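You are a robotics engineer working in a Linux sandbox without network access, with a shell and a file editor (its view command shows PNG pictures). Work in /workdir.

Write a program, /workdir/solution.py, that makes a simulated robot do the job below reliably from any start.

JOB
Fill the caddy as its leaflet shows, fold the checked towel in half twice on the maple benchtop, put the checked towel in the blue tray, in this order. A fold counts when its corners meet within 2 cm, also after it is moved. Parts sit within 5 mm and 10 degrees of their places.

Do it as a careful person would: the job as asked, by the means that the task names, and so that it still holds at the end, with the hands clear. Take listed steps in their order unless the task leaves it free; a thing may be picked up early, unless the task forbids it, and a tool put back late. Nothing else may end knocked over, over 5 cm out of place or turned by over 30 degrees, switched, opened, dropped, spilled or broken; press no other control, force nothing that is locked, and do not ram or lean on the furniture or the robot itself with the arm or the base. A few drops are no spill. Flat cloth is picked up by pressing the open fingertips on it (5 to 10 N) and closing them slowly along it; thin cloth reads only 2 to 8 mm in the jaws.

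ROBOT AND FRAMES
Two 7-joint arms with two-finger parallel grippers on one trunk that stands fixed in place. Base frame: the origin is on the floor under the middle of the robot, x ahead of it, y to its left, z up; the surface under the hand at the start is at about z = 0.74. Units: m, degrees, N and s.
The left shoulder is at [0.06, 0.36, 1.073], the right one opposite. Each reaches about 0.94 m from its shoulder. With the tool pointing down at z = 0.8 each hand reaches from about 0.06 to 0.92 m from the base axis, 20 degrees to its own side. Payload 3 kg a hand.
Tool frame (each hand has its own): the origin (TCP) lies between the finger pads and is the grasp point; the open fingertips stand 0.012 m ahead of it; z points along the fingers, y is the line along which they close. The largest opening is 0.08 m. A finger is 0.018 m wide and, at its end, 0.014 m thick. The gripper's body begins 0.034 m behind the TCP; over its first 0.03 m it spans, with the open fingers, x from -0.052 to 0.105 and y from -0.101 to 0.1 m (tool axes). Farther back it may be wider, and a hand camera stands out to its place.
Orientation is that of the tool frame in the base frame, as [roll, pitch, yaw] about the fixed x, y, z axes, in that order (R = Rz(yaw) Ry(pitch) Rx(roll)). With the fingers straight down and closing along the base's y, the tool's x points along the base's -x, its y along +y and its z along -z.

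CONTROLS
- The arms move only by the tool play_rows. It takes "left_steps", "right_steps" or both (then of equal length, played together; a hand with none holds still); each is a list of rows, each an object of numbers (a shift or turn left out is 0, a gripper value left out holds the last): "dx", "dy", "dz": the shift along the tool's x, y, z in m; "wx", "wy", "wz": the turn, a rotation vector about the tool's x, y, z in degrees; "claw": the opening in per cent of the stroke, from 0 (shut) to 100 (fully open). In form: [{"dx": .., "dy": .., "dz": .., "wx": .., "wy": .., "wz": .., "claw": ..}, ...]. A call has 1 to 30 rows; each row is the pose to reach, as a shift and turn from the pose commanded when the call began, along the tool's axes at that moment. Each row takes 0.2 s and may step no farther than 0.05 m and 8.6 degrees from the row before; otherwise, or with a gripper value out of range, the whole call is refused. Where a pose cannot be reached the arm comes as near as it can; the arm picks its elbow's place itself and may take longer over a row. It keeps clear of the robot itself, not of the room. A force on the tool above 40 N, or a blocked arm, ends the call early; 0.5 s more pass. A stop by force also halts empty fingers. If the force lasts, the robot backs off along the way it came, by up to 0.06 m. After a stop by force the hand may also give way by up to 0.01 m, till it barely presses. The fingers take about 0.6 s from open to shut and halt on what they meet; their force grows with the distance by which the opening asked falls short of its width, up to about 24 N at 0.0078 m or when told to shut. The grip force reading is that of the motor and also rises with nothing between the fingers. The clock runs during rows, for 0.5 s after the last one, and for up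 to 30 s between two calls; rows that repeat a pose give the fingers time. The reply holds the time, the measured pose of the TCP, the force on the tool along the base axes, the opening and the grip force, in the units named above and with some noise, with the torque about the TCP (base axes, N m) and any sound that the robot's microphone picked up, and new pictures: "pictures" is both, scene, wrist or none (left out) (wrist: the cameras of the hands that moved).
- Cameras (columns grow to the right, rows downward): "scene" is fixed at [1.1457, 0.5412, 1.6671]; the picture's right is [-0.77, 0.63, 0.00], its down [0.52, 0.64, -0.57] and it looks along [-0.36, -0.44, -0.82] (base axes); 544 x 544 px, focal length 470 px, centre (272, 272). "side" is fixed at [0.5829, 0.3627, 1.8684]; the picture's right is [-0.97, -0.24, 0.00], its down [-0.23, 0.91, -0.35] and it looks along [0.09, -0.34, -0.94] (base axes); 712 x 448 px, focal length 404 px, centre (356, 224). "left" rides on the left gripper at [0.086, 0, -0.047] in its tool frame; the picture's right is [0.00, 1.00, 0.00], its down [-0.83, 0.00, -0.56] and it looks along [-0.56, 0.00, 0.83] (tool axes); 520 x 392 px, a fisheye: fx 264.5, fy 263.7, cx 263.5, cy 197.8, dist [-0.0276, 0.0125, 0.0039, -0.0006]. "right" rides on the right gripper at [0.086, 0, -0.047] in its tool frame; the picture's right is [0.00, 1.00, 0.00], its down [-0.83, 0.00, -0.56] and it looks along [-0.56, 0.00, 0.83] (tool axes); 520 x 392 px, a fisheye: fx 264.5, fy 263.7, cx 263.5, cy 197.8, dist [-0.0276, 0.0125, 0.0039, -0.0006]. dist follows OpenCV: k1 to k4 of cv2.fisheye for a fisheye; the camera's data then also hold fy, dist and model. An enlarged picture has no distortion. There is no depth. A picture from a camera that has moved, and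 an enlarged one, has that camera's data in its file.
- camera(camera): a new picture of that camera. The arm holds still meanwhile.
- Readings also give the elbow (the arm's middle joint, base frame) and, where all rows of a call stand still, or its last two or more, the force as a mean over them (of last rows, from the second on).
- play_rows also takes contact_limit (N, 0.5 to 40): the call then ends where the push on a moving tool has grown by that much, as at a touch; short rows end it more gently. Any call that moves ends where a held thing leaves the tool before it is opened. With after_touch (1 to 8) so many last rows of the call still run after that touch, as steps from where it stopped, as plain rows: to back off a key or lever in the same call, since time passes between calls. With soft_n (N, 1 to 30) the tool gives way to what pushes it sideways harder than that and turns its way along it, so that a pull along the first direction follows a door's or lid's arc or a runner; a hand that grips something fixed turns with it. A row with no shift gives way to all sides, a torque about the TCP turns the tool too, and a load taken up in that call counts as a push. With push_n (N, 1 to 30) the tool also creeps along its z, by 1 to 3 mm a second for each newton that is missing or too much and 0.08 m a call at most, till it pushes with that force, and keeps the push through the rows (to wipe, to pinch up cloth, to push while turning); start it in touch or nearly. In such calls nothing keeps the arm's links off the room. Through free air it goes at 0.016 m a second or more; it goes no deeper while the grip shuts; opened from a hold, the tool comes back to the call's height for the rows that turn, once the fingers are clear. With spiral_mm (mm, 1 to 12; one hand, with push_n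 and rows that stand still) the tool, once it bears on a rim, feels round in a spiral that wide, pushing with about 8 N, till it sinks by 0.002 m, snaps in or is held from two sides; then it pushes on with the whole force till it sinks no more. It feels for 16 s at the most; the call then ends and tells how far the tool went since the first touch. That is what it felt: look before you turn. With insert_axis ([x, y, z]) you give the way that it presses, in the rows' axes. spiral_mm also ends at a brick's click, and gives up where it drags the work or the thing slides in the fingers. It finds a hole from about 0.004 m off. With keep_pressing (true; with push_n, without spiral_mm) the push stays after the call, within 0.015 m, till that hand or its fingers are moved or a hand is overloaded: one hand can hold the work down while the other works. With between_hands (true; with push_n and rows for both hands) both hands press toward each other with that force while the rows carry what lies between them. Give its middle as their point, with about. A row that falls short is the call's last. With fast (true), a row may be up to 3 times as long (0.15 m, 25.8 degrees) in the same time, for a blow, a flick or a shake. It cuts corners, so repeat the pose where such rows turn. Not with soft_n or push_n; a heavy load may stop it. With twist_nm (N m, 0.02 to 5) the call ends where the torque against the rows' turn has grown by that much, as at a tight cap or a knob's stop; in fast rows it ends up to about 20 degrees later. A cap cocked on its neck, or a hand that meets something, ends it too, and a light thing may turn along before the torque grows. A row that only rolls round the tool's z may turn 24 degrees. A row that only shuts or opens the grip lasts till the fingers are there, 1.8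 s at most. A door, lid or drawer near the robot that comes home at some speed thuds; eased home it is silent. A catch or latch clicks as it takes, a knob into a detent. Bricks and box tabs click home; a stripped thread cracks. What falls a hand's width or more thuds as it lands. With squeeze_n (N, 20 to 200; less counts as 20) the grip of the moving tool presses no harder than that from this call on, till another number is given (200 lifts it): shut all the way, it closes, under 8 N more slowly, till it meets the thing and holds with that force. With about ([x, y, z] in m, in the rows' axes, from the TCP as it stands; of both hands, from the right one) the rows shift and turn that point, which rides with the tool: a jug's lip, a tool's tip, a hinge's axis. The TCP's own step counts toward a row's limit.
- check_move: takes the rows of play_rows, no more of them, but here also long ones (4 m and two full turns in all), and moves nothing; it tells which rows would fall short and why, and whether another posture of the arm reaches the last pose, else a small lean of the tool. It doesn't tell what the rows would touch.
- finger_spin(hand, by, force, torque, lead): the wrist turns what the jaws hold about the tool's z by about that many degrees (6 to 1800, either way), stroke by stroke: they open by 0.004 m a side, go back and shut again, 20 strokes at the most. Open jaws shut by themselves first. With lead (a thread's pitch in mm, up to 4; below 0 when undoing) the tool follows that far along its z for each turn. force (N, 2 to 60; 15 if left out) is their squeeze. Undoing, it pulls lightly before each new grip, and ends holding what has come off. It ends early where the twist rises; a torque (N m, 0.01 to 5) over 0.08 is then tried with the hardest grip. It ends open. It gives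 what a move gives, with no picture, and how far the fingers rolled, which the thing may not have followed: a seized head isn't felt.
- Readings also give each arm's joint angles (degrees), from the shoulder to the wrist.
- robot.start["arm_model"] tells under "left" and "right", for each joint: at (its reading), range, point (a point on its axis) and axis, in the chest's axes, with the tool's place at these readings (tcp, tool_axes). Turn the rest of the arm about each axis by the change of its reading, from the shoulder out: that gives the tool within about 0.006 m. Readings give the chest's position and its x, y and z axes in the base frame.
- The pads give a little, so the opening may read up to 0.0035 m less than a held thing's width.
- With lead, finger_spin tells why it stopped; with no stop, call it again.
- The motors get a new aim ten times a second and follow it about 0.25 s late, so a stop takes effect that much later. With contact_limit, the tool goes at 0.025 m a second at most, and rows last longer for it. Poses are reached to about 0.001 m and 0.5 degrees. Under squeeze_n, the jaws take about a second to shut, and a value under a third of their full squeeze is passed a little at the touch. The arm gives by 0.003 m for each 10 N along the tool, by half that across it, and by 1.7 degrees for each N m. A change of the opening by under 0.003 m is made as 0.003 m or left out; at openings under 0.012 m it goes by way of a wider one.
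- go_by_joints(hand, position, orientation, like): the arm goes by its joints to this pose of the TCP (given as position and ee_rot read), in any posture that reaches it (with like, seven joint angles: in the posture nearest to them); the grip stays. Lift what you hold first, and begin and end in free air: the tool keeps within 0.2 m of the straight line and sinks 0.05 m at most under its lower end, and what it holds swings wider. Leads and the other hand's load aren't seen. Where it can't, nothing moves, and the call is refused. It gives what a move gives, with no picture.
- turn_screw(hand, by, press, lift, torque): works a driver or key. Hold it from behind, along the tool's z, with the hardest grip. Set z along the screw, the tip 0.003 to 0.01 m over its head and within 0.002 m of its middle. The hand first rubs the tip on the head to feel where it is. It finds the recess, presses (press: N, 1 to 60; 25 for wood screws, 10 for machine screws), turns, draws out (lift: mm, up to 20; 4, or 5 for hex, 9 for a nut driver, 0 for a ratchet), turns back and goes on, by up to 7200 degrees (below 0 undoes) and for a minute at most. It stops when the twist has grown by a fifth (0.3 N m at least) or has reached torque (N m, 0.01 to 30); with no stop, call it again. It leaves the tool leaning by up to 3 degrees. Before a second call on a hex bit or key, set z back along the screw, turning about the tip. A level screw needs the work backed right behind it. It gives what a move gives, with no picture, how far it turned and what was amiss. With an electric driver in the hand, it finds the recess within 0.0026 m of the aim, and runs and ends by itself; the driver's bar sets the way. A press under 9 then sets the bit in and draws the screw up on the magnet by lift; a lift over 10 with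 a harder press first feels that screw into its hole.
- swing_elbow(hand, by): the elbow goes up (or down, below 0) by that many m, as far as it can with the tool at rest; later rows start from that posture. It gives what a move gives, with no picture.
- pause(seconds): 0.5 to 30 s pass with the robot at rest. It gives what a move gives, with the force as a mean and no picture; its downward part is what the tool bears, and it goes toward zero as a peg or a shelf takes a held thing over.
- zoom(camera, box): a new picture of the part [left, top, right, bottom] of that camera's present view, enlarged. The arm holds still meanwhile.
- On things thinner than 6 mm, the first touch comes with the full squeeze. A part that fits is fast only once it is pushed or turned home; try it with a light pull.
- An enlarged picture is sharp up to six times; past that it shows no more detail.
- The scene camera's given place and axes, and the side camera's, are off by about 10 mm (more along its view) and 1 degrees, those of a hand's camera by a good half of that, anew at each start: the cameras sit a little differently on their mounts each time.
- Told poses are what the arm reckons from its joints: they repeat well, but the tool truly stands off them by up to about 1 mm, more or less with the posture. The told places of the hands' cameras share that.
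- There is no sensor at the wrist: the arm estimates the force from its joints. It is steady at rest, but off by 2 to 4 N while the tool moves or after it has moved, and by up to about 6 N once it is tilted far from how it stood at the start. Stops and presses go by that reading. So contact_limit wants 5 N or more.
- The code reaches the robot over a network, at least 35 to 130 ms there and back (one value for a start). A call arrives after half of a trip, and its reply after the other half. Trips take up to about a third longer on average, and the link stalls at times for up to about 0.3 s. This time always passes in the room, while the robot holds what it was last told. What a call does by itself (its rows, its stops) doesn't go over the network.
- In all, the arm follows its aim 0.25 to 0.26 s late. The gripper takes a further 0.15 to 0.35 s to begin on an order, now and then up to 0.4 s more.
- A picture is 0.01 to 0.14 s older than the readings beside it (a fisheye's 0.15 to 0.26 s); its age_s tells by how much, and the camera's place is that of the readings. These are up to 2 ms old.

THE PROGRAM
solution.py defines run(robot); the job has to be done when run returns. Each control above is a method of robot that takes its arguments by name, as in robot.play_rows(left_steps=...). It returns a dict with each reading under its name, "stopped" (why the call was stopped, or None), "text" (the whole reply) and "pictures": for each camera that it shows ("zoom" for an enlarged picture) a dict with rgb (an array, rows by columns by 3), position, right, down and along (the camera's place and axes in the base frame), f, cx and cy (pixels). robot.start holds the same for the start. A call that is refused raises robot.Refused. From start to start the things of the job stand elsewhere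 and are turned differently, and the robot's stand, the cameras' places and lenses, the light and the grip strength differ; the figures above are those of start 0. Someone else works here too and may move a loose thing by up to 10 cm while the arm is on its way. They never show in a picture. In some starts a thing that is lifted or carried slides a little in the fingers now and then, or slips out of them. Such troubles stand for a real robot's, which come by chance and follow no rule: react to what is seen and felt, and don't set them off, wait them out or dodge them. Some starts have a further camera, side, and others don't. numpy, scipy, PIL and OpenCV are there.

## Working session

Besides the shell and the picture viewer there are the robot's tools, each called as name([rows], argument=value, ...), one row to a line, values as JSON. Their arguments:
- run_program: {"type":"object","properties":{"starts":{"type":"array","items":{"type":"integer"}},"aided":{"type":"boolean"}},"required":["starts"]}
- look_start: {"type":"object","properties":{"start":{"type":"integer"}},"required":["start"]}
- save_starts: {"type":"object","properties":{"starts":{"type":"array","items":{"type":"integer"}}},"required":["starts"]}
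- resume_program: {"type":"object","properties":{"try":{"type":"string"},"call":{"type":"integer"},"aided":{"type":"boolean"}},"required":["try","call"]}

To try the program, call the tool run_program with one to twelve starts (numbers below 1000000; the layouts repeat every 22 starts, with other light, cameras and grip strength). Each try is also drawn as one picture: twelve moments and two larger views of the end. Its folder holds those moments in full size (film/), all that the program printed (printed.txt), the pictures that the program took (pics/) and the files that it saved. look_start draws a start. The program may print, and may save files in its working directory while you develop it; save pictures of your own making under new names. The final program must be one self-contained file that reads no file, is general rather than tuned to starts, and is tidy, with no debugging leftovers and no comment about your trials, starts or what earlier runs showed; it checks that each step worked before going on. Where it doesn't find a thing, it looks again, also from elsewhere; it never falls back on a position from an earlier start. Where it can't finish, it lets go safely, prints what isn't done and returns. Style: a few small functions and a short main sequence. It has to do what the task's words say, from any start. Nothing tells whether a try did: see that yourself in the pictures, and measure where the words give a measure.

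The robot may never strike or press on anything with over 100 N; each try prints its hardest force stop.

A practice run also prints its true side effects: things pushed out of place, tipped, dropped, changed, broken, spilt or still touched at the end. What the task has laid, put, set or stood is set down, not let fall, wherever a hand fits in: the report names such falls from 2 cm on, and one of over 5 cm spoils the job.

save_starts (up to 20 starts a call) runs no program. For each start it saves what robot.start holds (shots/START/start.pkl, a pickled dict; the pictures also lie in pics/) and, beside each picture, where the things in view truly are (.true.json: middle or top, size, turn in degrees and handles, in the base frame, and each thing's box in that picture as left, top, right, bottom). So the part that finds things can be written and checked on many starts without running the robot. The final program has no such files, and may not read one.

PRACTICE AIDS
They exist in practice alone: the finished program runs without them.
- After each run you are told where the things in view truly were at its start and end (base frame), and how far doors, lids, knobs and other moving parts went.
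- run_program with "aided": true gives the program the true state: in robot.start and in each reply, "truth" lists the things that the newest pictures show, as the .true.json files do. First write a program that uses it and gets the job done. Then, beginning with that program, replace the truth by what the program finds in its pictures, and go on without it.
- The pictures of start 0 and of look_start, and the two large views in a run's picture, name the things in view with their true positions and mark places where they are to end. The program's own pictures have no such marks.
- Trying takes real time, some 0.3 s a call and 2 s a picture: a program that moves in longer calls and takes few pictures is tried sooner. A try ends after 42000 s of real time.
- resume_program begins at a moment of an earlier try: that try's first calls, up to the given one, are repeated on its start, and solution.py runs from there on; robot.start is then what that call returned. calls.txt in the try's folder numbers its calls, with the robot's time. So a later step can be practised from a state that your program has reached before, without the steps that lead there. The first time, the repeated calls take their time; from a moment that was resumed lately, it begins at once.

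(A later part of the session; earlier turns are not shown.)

```bash
cd /workdir && wc -l dev/p[0-9]_*.py && cat dev/mk.sh
```

```text
   36 dev/p0_head.py
  133 dev/p1_arms.py
  255 dev/p2_see.py
  351 dev/p3_caddy.py
  323 dev/p4_towel.py
   39 dev/p5_main.py
 1137 total
#!/bin/bash
# mk.sh [x-file]: no argument = final program; else logging + that experiment
cd /workdir/dev
python - "$@" <<'PY'
import sys, glob, ast
files = sorted(glob.glob('p[0-9]_*.py')) + (['dbg.py'] + sys.argv[1:] if sys.argv[1:] else [])
text = '\n\n\n'.join(open(f).read().strip('\n') for f in files) + '\n'
ast.parse(text); open('../solution.py', 'w').write(text); print(text.count('\n'), 'lines')
PY
```

```bash
cd /workdir && cat dev/p0_head.py dev/p1_arms.py
```

```text
"""Fills the seasoning caddy, folds the checked towel in half twice and lays it in the blue tray."""
from collections import namedtuple
from copy import copy
from itertools import product

import cv2
import numpy as np
from scipy.optimize import least_squares
from scipy.spatial.transform import Rotation

BENCH = 0.74
SIDE = {"left": 1, "right": -1}


class Mishap(Exception):
    """A step did not work."""


class Slip(Mishap):
    """The robot felt something leave the jaws."""


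def expect(condition, complaint):
    if not condition:
        raise Mishap(complaint)


def turn(angle):
    c, s = np.cos(np.radians(angle)), np.sin(np.radians(angle))
    return np.array([[c, -s], [s, c]])


def wrap(angle, period=360):
    return (angle + period / 2) % period - period / 2


# The arms. A pose is x, y, z, yaw, pitch, roll; at zero angles the fingers point down, the camera toward the robot.


def rotation(pose):
    return Rotation.from_euler("ZYX", np.asarray(pose, float)[..., 3:] + [180, 0, 180], degrees=True)


def raised(pose, height):
    return np.add(pose, [0, 0, height, 0, 0, 0])


def at_height(pose, z):
    return raised(pose, z - pose[2])


def within_turn(hand, yaw):
    """The same yaw, counted within the range that the hand's wrist can turn through."""
    return wrap(yaw + 45 * SIDE[hand]) - 45 * SIDE[hand]


def spare_reach(hand, pose):
    fingers = rotation(pose).apply([0, 0, 1])
    arm = np.asarray(pose)[..., :3] - 0.207 * fingers - [0.06, 0.36 * SIDE[hand], 1.073]
    return 0.712 - np.hypot((arm * fingers).sum(-1), np.linalg.norm(np.cross(arm, fingers), axis=-1) - 0.088)


def claw(opening):
    return min(float(opening) / 0.0008, 100.0)


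def finger(opening, side):
    """Points on a finger, in the tool's frame."""
    outline = [(0, 0.012), (0.014, 0.012), (0.014, -0.004), (0.02, -0.013), (0.026, -0.022), (0.026, -0.034)]
    return np.array([[x, side * (opening / 2 + y), z] for x in (-0.01, 0, 0.01) for y, z in outline])


def gripper(opening):
    """Points on the fingers, the gripper's body, its camera and the wrist, in the tool's frame."""
    body = [*product((-0.019, 0, 0.019), np.linspace(-0.1, 0.1, 17), [-0.034]),
            *product((-0.024, 0.024), np.linspace(-0.1, 0.1, 11), [-0.07]),
            *product((-0.055, -0.03), (-0.018, 0, 0.018), (-0.046, -0.083, -0.12, -0.16))]
    camera = [[x, y, z] for y in (-0.014, 0, 0.014) for x, z in ((0.098, -0.049), (0.077, -0.062), (0.111, -0.07))]
    return np.vstack([finger(opening, 1), finger(opening, -1), body, camera])


def in_own_view(opening):
    """The pieces of a gripper that its camera sees, as points in the tool's frame."""
    body = [[*product([0.013], (y, y + 0.04), (-0.034, -0.06))] for y in np.linspace(-0.1, 0.06, 5)]
    return body + [np.vstack([finger(opening, side), [0.012, side * 0.07, -0.06]]) for side in (1, -1)]


class Arms:
    def __init__(self, robot):
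        self.robot, self.reading, self.aims, self.woods = robot, robot.start, {}, {}
        self.mounts = {hand: np.zeros(6) for hand in SIDE}

    def call(self, control, **arguments):
        try:
            reply = getattr(self.robot, control)(**arguments)
        except self.robot.Refused as refusal:
            raise Mishap(f"{control} was refused: {refusal}")
        self.reading = {**self.reading, **reply}
        return reply

    def pose(self, hand):
        roll, pitch, yaw = self.reading[hand + "_ee_rot"]
        pose = np.r_[self.reading[hand + "_position"], within_turn(hand, yaw - 180), pitch, wrap(roll - 180)]
        aim = self.aims.get(hand, pose)
        return np.r_[pose[:3], aim[3:]] if (rotation(aim).inv() * rotation(pose)).magnitude() < 0.035 else pose

    def width(self, hand):
        return self.reading[hand + "_gripper_width"]

    def rows(self, hand, path, opening):
        back = Rotation.from_euler("xyz", self.reading[hand + "_ee_rot"], degrees=True).inv()
        steps = np.c_[back.apply(path[:, :3] - self.pose(hand)[:3]), (back * rotation(path)).as_rotvec(degrees=True)]
        self.aims[hand] = path[-1]
        jaws = {} if opening is None else {"claw": claw(opening)}
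        return [dict(zip(("dx", "dy", "dz", "wx", "wy", "wz"), step), **jaws) for step in steps.tolist()]

    def move(self, routes, step=0.04, opening=None, hold=0, **feel):
        """Takes the hands through their poses together. With a contact limit, tells whether they touched something."""
        routes = {hand: np.vstack([self.pose(hand), route]) for hand, route in routes.items()}
        legs = np.abs(np.diff(list(routes.values()), axis=1))
        counts = np.maximum(np.linalg.norm(legs[..., :3], axis=-1) / step, legs[..., 3:].sum(-1) / 7.5).max(0)
        times = np.concatenate([leg + np.linspace(0, 1, int(count) + 2)[1:] for leg, count in enumerate(counts)]
                               + [[len(counts)] * hold])
        for first in range(0, len(times), 30):
            paths = {hand: np.transpose([np.interp(times[first:first + 30], range(len(route)), c) for c in route.T])
                     for hand, route in routes.items()}
            steps = {hand + "_steps": self.rows(hand, path, opening) for hand, path in paths.items()}
            stop = self.call("play_rows", **steps, **feel)["stopped"]
            if stop and "left the tool" in stop:
                raise Slip("something has slipped out of the jaws")
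            if stop:
                expect(feel, stop)
                return True
            for hand, path in paths.items():
                if np.linalg.norm(self.pose(hand)[:3] - path[-1, :3]) > 0.015:
                    self.swing(hand, self.pose(hand), list(self.reading[hand + "_joint angles"]))
                    raise Mishap(f"the {hand} hand fell short")
        return False

    def swing(self, hand, pose, posture):
        self.aims[hand] = np.array(pose, float)
        stop = self.call("go_by_joints", hand=hand, position=self.aims[hand][:3].tolist(), like=posture,
                         orientation=rotation(pose).as_euler("xyz", degrees=True).tolist())["stopped"]
        expect(not stop, stop)

    def park(self, hand):
        self.swing(hand, [0.5, 0.45 * SIDE[hand], 1.03, 0, 0, 0], [0, 0, 0, 125, 0, 58, 0])

    def grip(self, hands, opening):
        steps = {hand + "_steps": [{"claw": claw(opening)}] * 2 for hand in hands}
        if self.call("play_rows", **steps)["stopped"]:
            self.call("play_rows", **steps)

    def look(self, hand):
        pose, picture = self.pose(hand), self.call("camera", camera=hand)["pictures"][hand]
        blinds = [rotation(pose).apply(points) + pose[:3] for points in in_own_view(self.width(hand))]
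        view = View(picture, self.mounts[hand], blinds, self.woods.get(hand))
        self.woods.setdefault(hand, view.wood)
        return view

    def overlook(self, hand, y):
        """Views down on a part of the bench, from different places and with the camera turned and tilted."""
        views = []
        for x, yaw, pitch in ((0.7, -80, -30), (0.72, 0, 12), (0.645, 0, -20), (0.695, 90, -30), (0.74, 170, -30)):
            self.move({hand: [[x, y, 0.98, -SIDE[hand] * yaw, pitch, 0]]}, opening=0.08, hold=2)
            views.append(self.look(hand))
        return views
```

```bash
cd /workdir && cat dev/p2_see.py
```

```text
# The things' shapes, given in mm. A spot is x, y, height above the bench, heading, tilt and twist.

Shape = namedtuple("Shape", "lines solid colour symmetry handle", defaults=[()])
Find = namedtuple("Find", "spot quality")


def rectangle(length, width, z, x=0, y=0, corner=0):
    angles = np.radians(np.arange(5, 360, 10))
    around = np.c_[np.cos(angles), np.sin(angles)]
    xy = np.sign(around) * [length / 2 - corner, width / 2 - corner] + corner * around + [x, y]
    return np.c_[xy, np.full(len(xy), z)] / 1000


def ring(diameter, z, x=0, y=0):
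    return rectangle(diameter, diameter, z, x, y, diameter / 2)


def pot(sections, colour, symmetry=1):
    return Shape(sections[-1:], np.vstack(sections), colour, symmetry)


def scoop(length, bowl, height, colour):
    middle = (bowl - length) / 2
    lines = [ring(bowl - 2, height + 1, middle), rectangle(length - bowl, 12.5, height - 0.7, bowl / 2)]
    handle = [np.array([*product((length / 2 - reach, length / 2), (-6.2, 6.2), (low, height - 0.7))]) / 1000
              for reach, low in ((length - bowl, height - 3.5), (4, 0))]
    return Shape(lines, np.vstack([ring(bowl, z, middle) for z in (0, height)]), colour, 360, handle)


ANY = (-9, 9)
PALE = ((-0.1, 1), (-0.2, -0.08), (0.15, 0.3))
SHAPES = {
    "mustard pot": pot([ring(52, 0), ring(53.5, 56), ring(50.5, 76.5)], (ANY, (-0.15, 0.1), (-2, -0.27))),
    "cayenne tin": pot([rectangle(29, 42, 0), rectangle(29.6, 42, 78)], (ANY, (0.5, 2), (-0.2, 0.2)), 180),
    "cornstarch shaker": pot([ring(48, 0), ring(48, 86.5)], PALE),
    "salt shaker": pot([ring(33.5, 0), ring(34.4, 40), ring(28.7, 66)], PALE),
    "tablespoon": scoop(89.5, 35.3, 20, ((-3, -0.3), (-0.2, 0), (0.05, 0.4))),
    "teaspoon": scoop(78, 24.6, 15, ((-3, 0.1), (0.25, 1.2), (-2, -0.1))),
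    "caddy": Shape([rectangle(260, 76, 26, 0, 30), rectangle(260, 60, 12, 0, -38), ring(59, 26, -89.6, 30),
                    rectangle(36, 49.5, 26, -25.5, 30), ring(54.4, 26, 36.6, 30), ring(40.6, 26, 100.5, 30),
                    ring(40.4, 12, -90.3, -40), rectangle(11, 18.5, 12, -21.1, -40), ring(31, 12, 36.3, -40),
                    rectangle(11, 18.5, 12, 100.2, -40)], None, (ANY, (0.06, 0.2), (-0.2, -0.05)), 360),
    "tray": Shape([rectangle(275, 235, 20, corner=17)], None, (ANY, (-2, -0.25), (0.35, 2)), 180),
}


def placed(points, spot):
    return points @ Rotation.from_euler("ZYZ", spot[3:], degrees=True).as_matrix().T + spot[:3] + [0, 0, BENCH]


def along(loop, gap=0.003):
    """Evenly spaced points on a closed line, each with a neighbour a little further on."""
    loop = np.vstack([loop, loop[0]])
    run = np.r_[0, np.cumsum(np.linalg.norm(np.diff(loop, axis=0), axis=1))]
    at = np.arange(gap / 2, run[-1], gap)
    return np.stack([np.transpose([np.interp(at + ahead, run, c) for c in loop.T]) for ahead in (0, 0.0005)], 1)


def field(x0, x1, y0, y1, cell):
    return np.stack(np.meshgrid(np.arange(x0, x1, cell), np.arange(y0, y1, cell), indexing="ij"), -1)


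def hull(points):
    return cv2.convexHull(points.astype(np.float32), clockwise=True, returnPoints=False)[:, 0]


# Seeing

WIDE = (0.012, 0.008, 0.005, 0.003, 0.002, 0.0015)  # how far from a shape's lines edges are sought, round by round


class View:
    """A hand camera's picture. Its colours are brightness, redness and blueness against the bench's wood."""

    def __init__(self, picture, mount, blinds, usual_wood=None):
        self.picture, self.mount, self.wood = picture, mount, 0
        self.axes = np.array([picture[axis] for axis in ("right", "down", "along")])
        self.logs = cv2.GaussianBlur(np.log(picture["rgb"].astype(np.float32) + 10), (0, 0), 0.8)
        rows, columns = np.indices(self.logs.shape[:2])
        hidden = (np.hypot(columns - picture["cx"], rows - picture["cy"]) > picture["f"]).astype(np.uint8)
        for points in blinds:
            cv2.fillConvexPoly(hidden, cv2.convexHull(self.pixels(points).astype(np.int32)), 1)
        self.logs[cv2.dilate(hidden, np.ones((11, 11))) > 0] = np.nan
        bench = self.chart(field(0.55, 1.02, -0.68, 0.68, 0.006), 0).reshape(-1, 3)
        bench = bench[bench[:, 1] > bench[:, 2] + 0.12]
        self.wood = np.median(bench, 0) if usual_wood is None else usual_wood
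        for reach in (0.1, 0.06):
            self.wood = np.median(bench[np.linalg.norm((bench - self.wood)[:, 1:], axis=1) < reach], 0)

    def local(self, points):
        told = (points - self.picture["position"]) @ self.axes.T
        return (told - self.mount[:3]) @ Rotation.from_rotvec(self.mount[3:]).as_matrix()

    def pixels(self, points):
        lens, local = self.picture, self.local(points)
        across = np.linalg.norm(local[..., :2], axis=-1, keepdims=True) + 1e-9
        angle = np.minimum(np.arctan2(across, local[..., 2:]), 1.5)
        radius = angle * np.polyval(np.r_[lens["dist"][::-1], 1], angle ** 2)
        return local[..., :2] / across * radius * [lens["f"], lens["fy"]] + [lens["cx"], lens["cy"]]

    def sample(self, pixels):
        return cv2.remap(self.logs, pixels.astype(np.float32), None, cv2.INTER_LINEAR, borderValue=[np.nan] * 3)

    def chart(self, grid, height):
        """The colours on a level plane at that height above the bench."""
        red, green, blue = np.moveaxis(self.sample(self.pixels(np.insert(grid, 2, BENCH + height, -1))), -1, 0)
        return np.stack([green, red - green, blue - green], -1) - self.wood


def likeness(chart, colour):
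    return np.exp(-(((chart - np.clip(chart, *np.transpose(colour))) / [0.2, 0.06, 0.06]) ** 2).sum(-1))


def clues(charts, colour):
    """Where the charts have edges, by their doubled angle, and where they have the colour."""
    dx, dy = np.gradient(charts + charts[..., :1] * [0, 1, 1], axis=(1, 2))
    edge = np.stack([(dx ** 2 - dy ** 2).sum(-1), (2 * dx * dy).sum(-1)])
    layers = np.array([*edge / (np.hypot(*edge) + 0.01), likeness(charts, colour)], np.float32)
    layers = np.nansum(layers, 1) / np.maximum(np.isfinite(layers).sum(1), len(charts) / 2)
    return [cv2.GaussianBlur(layer, (0, 0), 0.8) for layer in layers.astype(np.float32)]


def stencil(lines, heading):
    """The clues that level lines, given in cells, leave at this heading."""
    half = int(max(np.linalg.norm(line[..., :2], axis=-1).max() for line in lines)) + 2
    kernel = np.zeros((3, 2 * half + 1, 2 * half + 1), np.float32)
    for line in lines:
        points = line[..., :2] @ turn(heading).T
        cells = np.round(points[:, 0] + half).astype(np.int32)
        normals = -np.exp(2j * np.angle((points[:, 1] - points[:, 0]) @ [1, 1j]))
        kernel[:2, cells[:, 0], cells[:, 1]] = normals.real, normals.imag
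        cv2.fillPoly(kernel[2], [cells[:, ::-1].copy()], 1)
    kernel[2] *= sum(map(len, lines)) / kernel[2].sum()
    return kernel


def level_lines(shape, stance):
    if not stance[1]:
        return [line + [0, 0, stance[0]] for line in shape.lines]
    solids = [placed(solid, np.r_[0, 0, stance[0] - BENCH, 0, stance[1:]]) for solid in (shape.solid, *shape.handle)]
    return [np.insert(solid[hull(solid[:, :2]), :2], 2, solid[:, 2].mean(), 1) for solid in solids]


def search(shape, views, area, stance, count):
    """The spots in the area where the shape shows best, in a stance of height, tilt and twist."""
    cell, stride = (0.004, 4) if shape.solid is None else (0.002, 8)
    grid, levels, headings = field(*area, cell), {}, range(0, 360 if stance[1] else shape.symmetry, stride)
    for line in level_lines(shape, stance):
        levels.setdefault(line[0, 2], []).append(along(line, cell) / cell)
    seen = {z: clues(np.array([view.chart(grid, z) for view in views]), shape.colour) for z in levels}
    scores = np.array([sum(cv2.filter2D(layer, -1, kernel, borderType=cv2.BORDER_CONSTANT)
                           for z in levels for layer, kernel in zip(seen[z], stencil(levels[z], heading)))
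                       for heading in headings])
    for _ in range(count):
        best, row, column = np.unravel_index(scores.argmax(), scores.shape)
        yield np.r_[grid[row, column], stance[0], headings[best], stance[1:]]
        scores[:, np.linalg.norm(grid - grid[row, column], axis=-1) < 0.015] = -np.inf


def edges(shape, spot, view, reach):
    """Points on the shape's lines, their normals in the picture, the edges seen by them, and the count in view."""
    loops = [] if spot[4] else list(shape.lines)
    if shape.solid is not None:
        for solid in (shape.solid, *shape.handle) if spot[4] else [shape.solid]:
            local = view.local(placed(solid, spot))
            loops.append(solid[hull(local[:, :2] / local[:, 2:])])
    points = np.vstack([along(loop) for loop in loops])
    here, ahead = view.pixels(placed(points[:, 0], spot)), view.pixels(placed(points[:, 1], spot))
    normals = (ahead - here) @ turn(-90)
    normals /= np.linalg.norm(normals, axis=1, keepdims=True) + 1e-9
    scale = view.picture["f"] / np.linalg.norm(placed(points[:, 0], spot).mean(0) - view.picture["position"])
    shifts = np.linspace(-1, 1, 25)
    across = here[:, None] + (reach * scale + 1) * shifts[:, None] * normals[:, None]
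    outward = view.sample(across + normals[:, None]) - view.sample(across - normals[:, None])
    contrast = np.linalg.norm(outward, axis=-1) * (outward[..., 2] > 0 if shape.handle else 1)
    peaks = (contrast[:, 1:-1] > np.maximum(contrast[:, :-2], 0.09)) & (contrast[:, 1:-1] >= contrast[:, 2:])
    merit = np.where(peaks, np.sqrt(contrast[:, 1:-1]) * (1.3 - shifts[1:-1] ** 2), 0)
    found, seen = peaks.any(1), across[np.arange(len(across)), merit.argmax(1) + 1]
    return points[found, 0], normals[found] / scale, seen[found], np.isfinite(contrast[:, 12]).sum()


def misses(matches, spot, views):
    return np.concatenate([((view.pixels(placed(points, spot)) - seen) * normals).sum(1)
                           for (points, normals, seen, _), view in zip(matches, views)])


def tint(shape, spot, views):
    """How much of the shape's top has its colour."""
    line = along(level_lines(shape, spot[[2, 4, 5]])[0])[:, 0]
    inside = (line.mean(0) + np.multiply.outer([0.4, 0.8], line - line.mean(0)))[..., :2] @ turn(spot[3]).T + spot[:2]
    alike = np.array([likeness(view.chart(inside, line[0, 2]), shape.colour) for view in views])
    return np.nansum(alike) / max(np.isfinite(alike).sum(), 20)


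def relief(shape, spot, views):
    """How well colour tells the shape's silhouette from its surroundings; about 1 where the shape really is."""
    told = total = 0
    for view in views:
        inside = np.zeros(view.logs.shape[:2], np.uint8)
        for solid in (shape.solid, *shape.handle):
            cv2.fillConvexPoly(inside, cv2.convexHull(view.pixels(placed(solid, spot)).round().astype(np.int32)), 1)
        near = (cv2.dilate(inside, np.ones((11, 11))) > 0) & np.isfinite(view.logs[..., 0])
        if near.sum() > 200:
            colours, sides = view.logs[near] - view.logs[near].mean(0), inside[near] - inside[near].mean()
            told, total = told + sides @ colours @ np.linalg.pinv(colours) @ sides, total + sides @ sides
    return told / max(0.75 * total, 1)


def fit(shape, spot, views, free_height=False, reaches=WIDE[2:], tinted=True):
    """The spot refined on the edges in the views, and how well edges and colour bear it out, from 0 to 1."""
    units = np.array([1, 1, free_height, 1000 * (shape.symmetry > 1 or spot[4] > 0), 0, 0])
    for reach in reaches:
        matches = [edges(shape, spot, view, reach) for view in views]
        result = least_squares(lambda step: np.r_[0.3 * step, misses(matches, spot + step * units, views)],
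                               np.zeros(6), loss="cauchy", f_scale=reach / 3, gtol=1e-12)
        spot = spot + result.x * units
    share = (np.abs(result.fun[6:]) < 0.0012).sum() / max(sum(match[3] for match in matches), 30)
    if tinted:
        share *= min(2 * tint(shape, spot, views), 1) * (relief(shape, spot, views) if shape.handle else 1)
    return Find(spot, share)


def find(shape, views, area, stances=((0, 0, 0),), **options):
    guesses = [spot for stance in stances for spot in search(shape, views, area, stance, 3)]
    return max((fit(shape, spot, views, **options) for spot in guesses), key=lambda found: found.quality)


def adjust(spots, matches, views, reach):
    """Corrects the mount of the views' camera, and the spots of the matched things, until they suit the matches."""
    mount, before = views[0].mount, np.array([spots[name] for name in matches])
    units = np.array([[1, 1, 0, 1000 * (SHAPES[name].symmetry > 1), 0, 0] for name in matches])

    def errors(values):
        mount[:] = values[:6]
        spots.update(zip(matches, before + values[6:].reshape(-1, 6) * units))
        return np.concatenate([0.1 * values] + [misses(matches[name], spots[name], views) for name in matches])

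    errors(least_squares(errors, np.r_[mount, np.zeros(units.size)], loss="cauchy", f_scale=reach / 3, gtol=1e-12).x)


def refine(spots, names, views):
    for reach in WIDE[2:]:
        matches = {name: [edges(SHAPES[name], spots[name], view, reach) for view in views] for name in names}
        adjust(spots, matches, views, reach)


def calibrate(spots, name, views, area):
    """Finds the thing in each view alone, and corrects the camera's mount until the views agree on one spot."""
    shape, stances = SHAPES[name], [(-0.01, 0, 0), (0.01, 0, 0)]
    views[0].mount[:] = 0
    finds = [find(shape, [view], area, stances, free_height=True, reaches=WIDE[1:-1]) for view in views]
    spots[name] = best = max(finds, key=lambda found: found.quality).spot * [1, 1, 0, 1, 0, 0]
    alone = [np.r_[spot[:3], best[3] + wrap(spot[3] - best[3], shape.symmetry), 0, 0] for spot, _ in finds]
    adjust(spots, {name: [edges(shape, spot, view, 0.002) for spot, view in zip(alone, views)]}, views, 0.012)
    refine(spots, [name], views)
```

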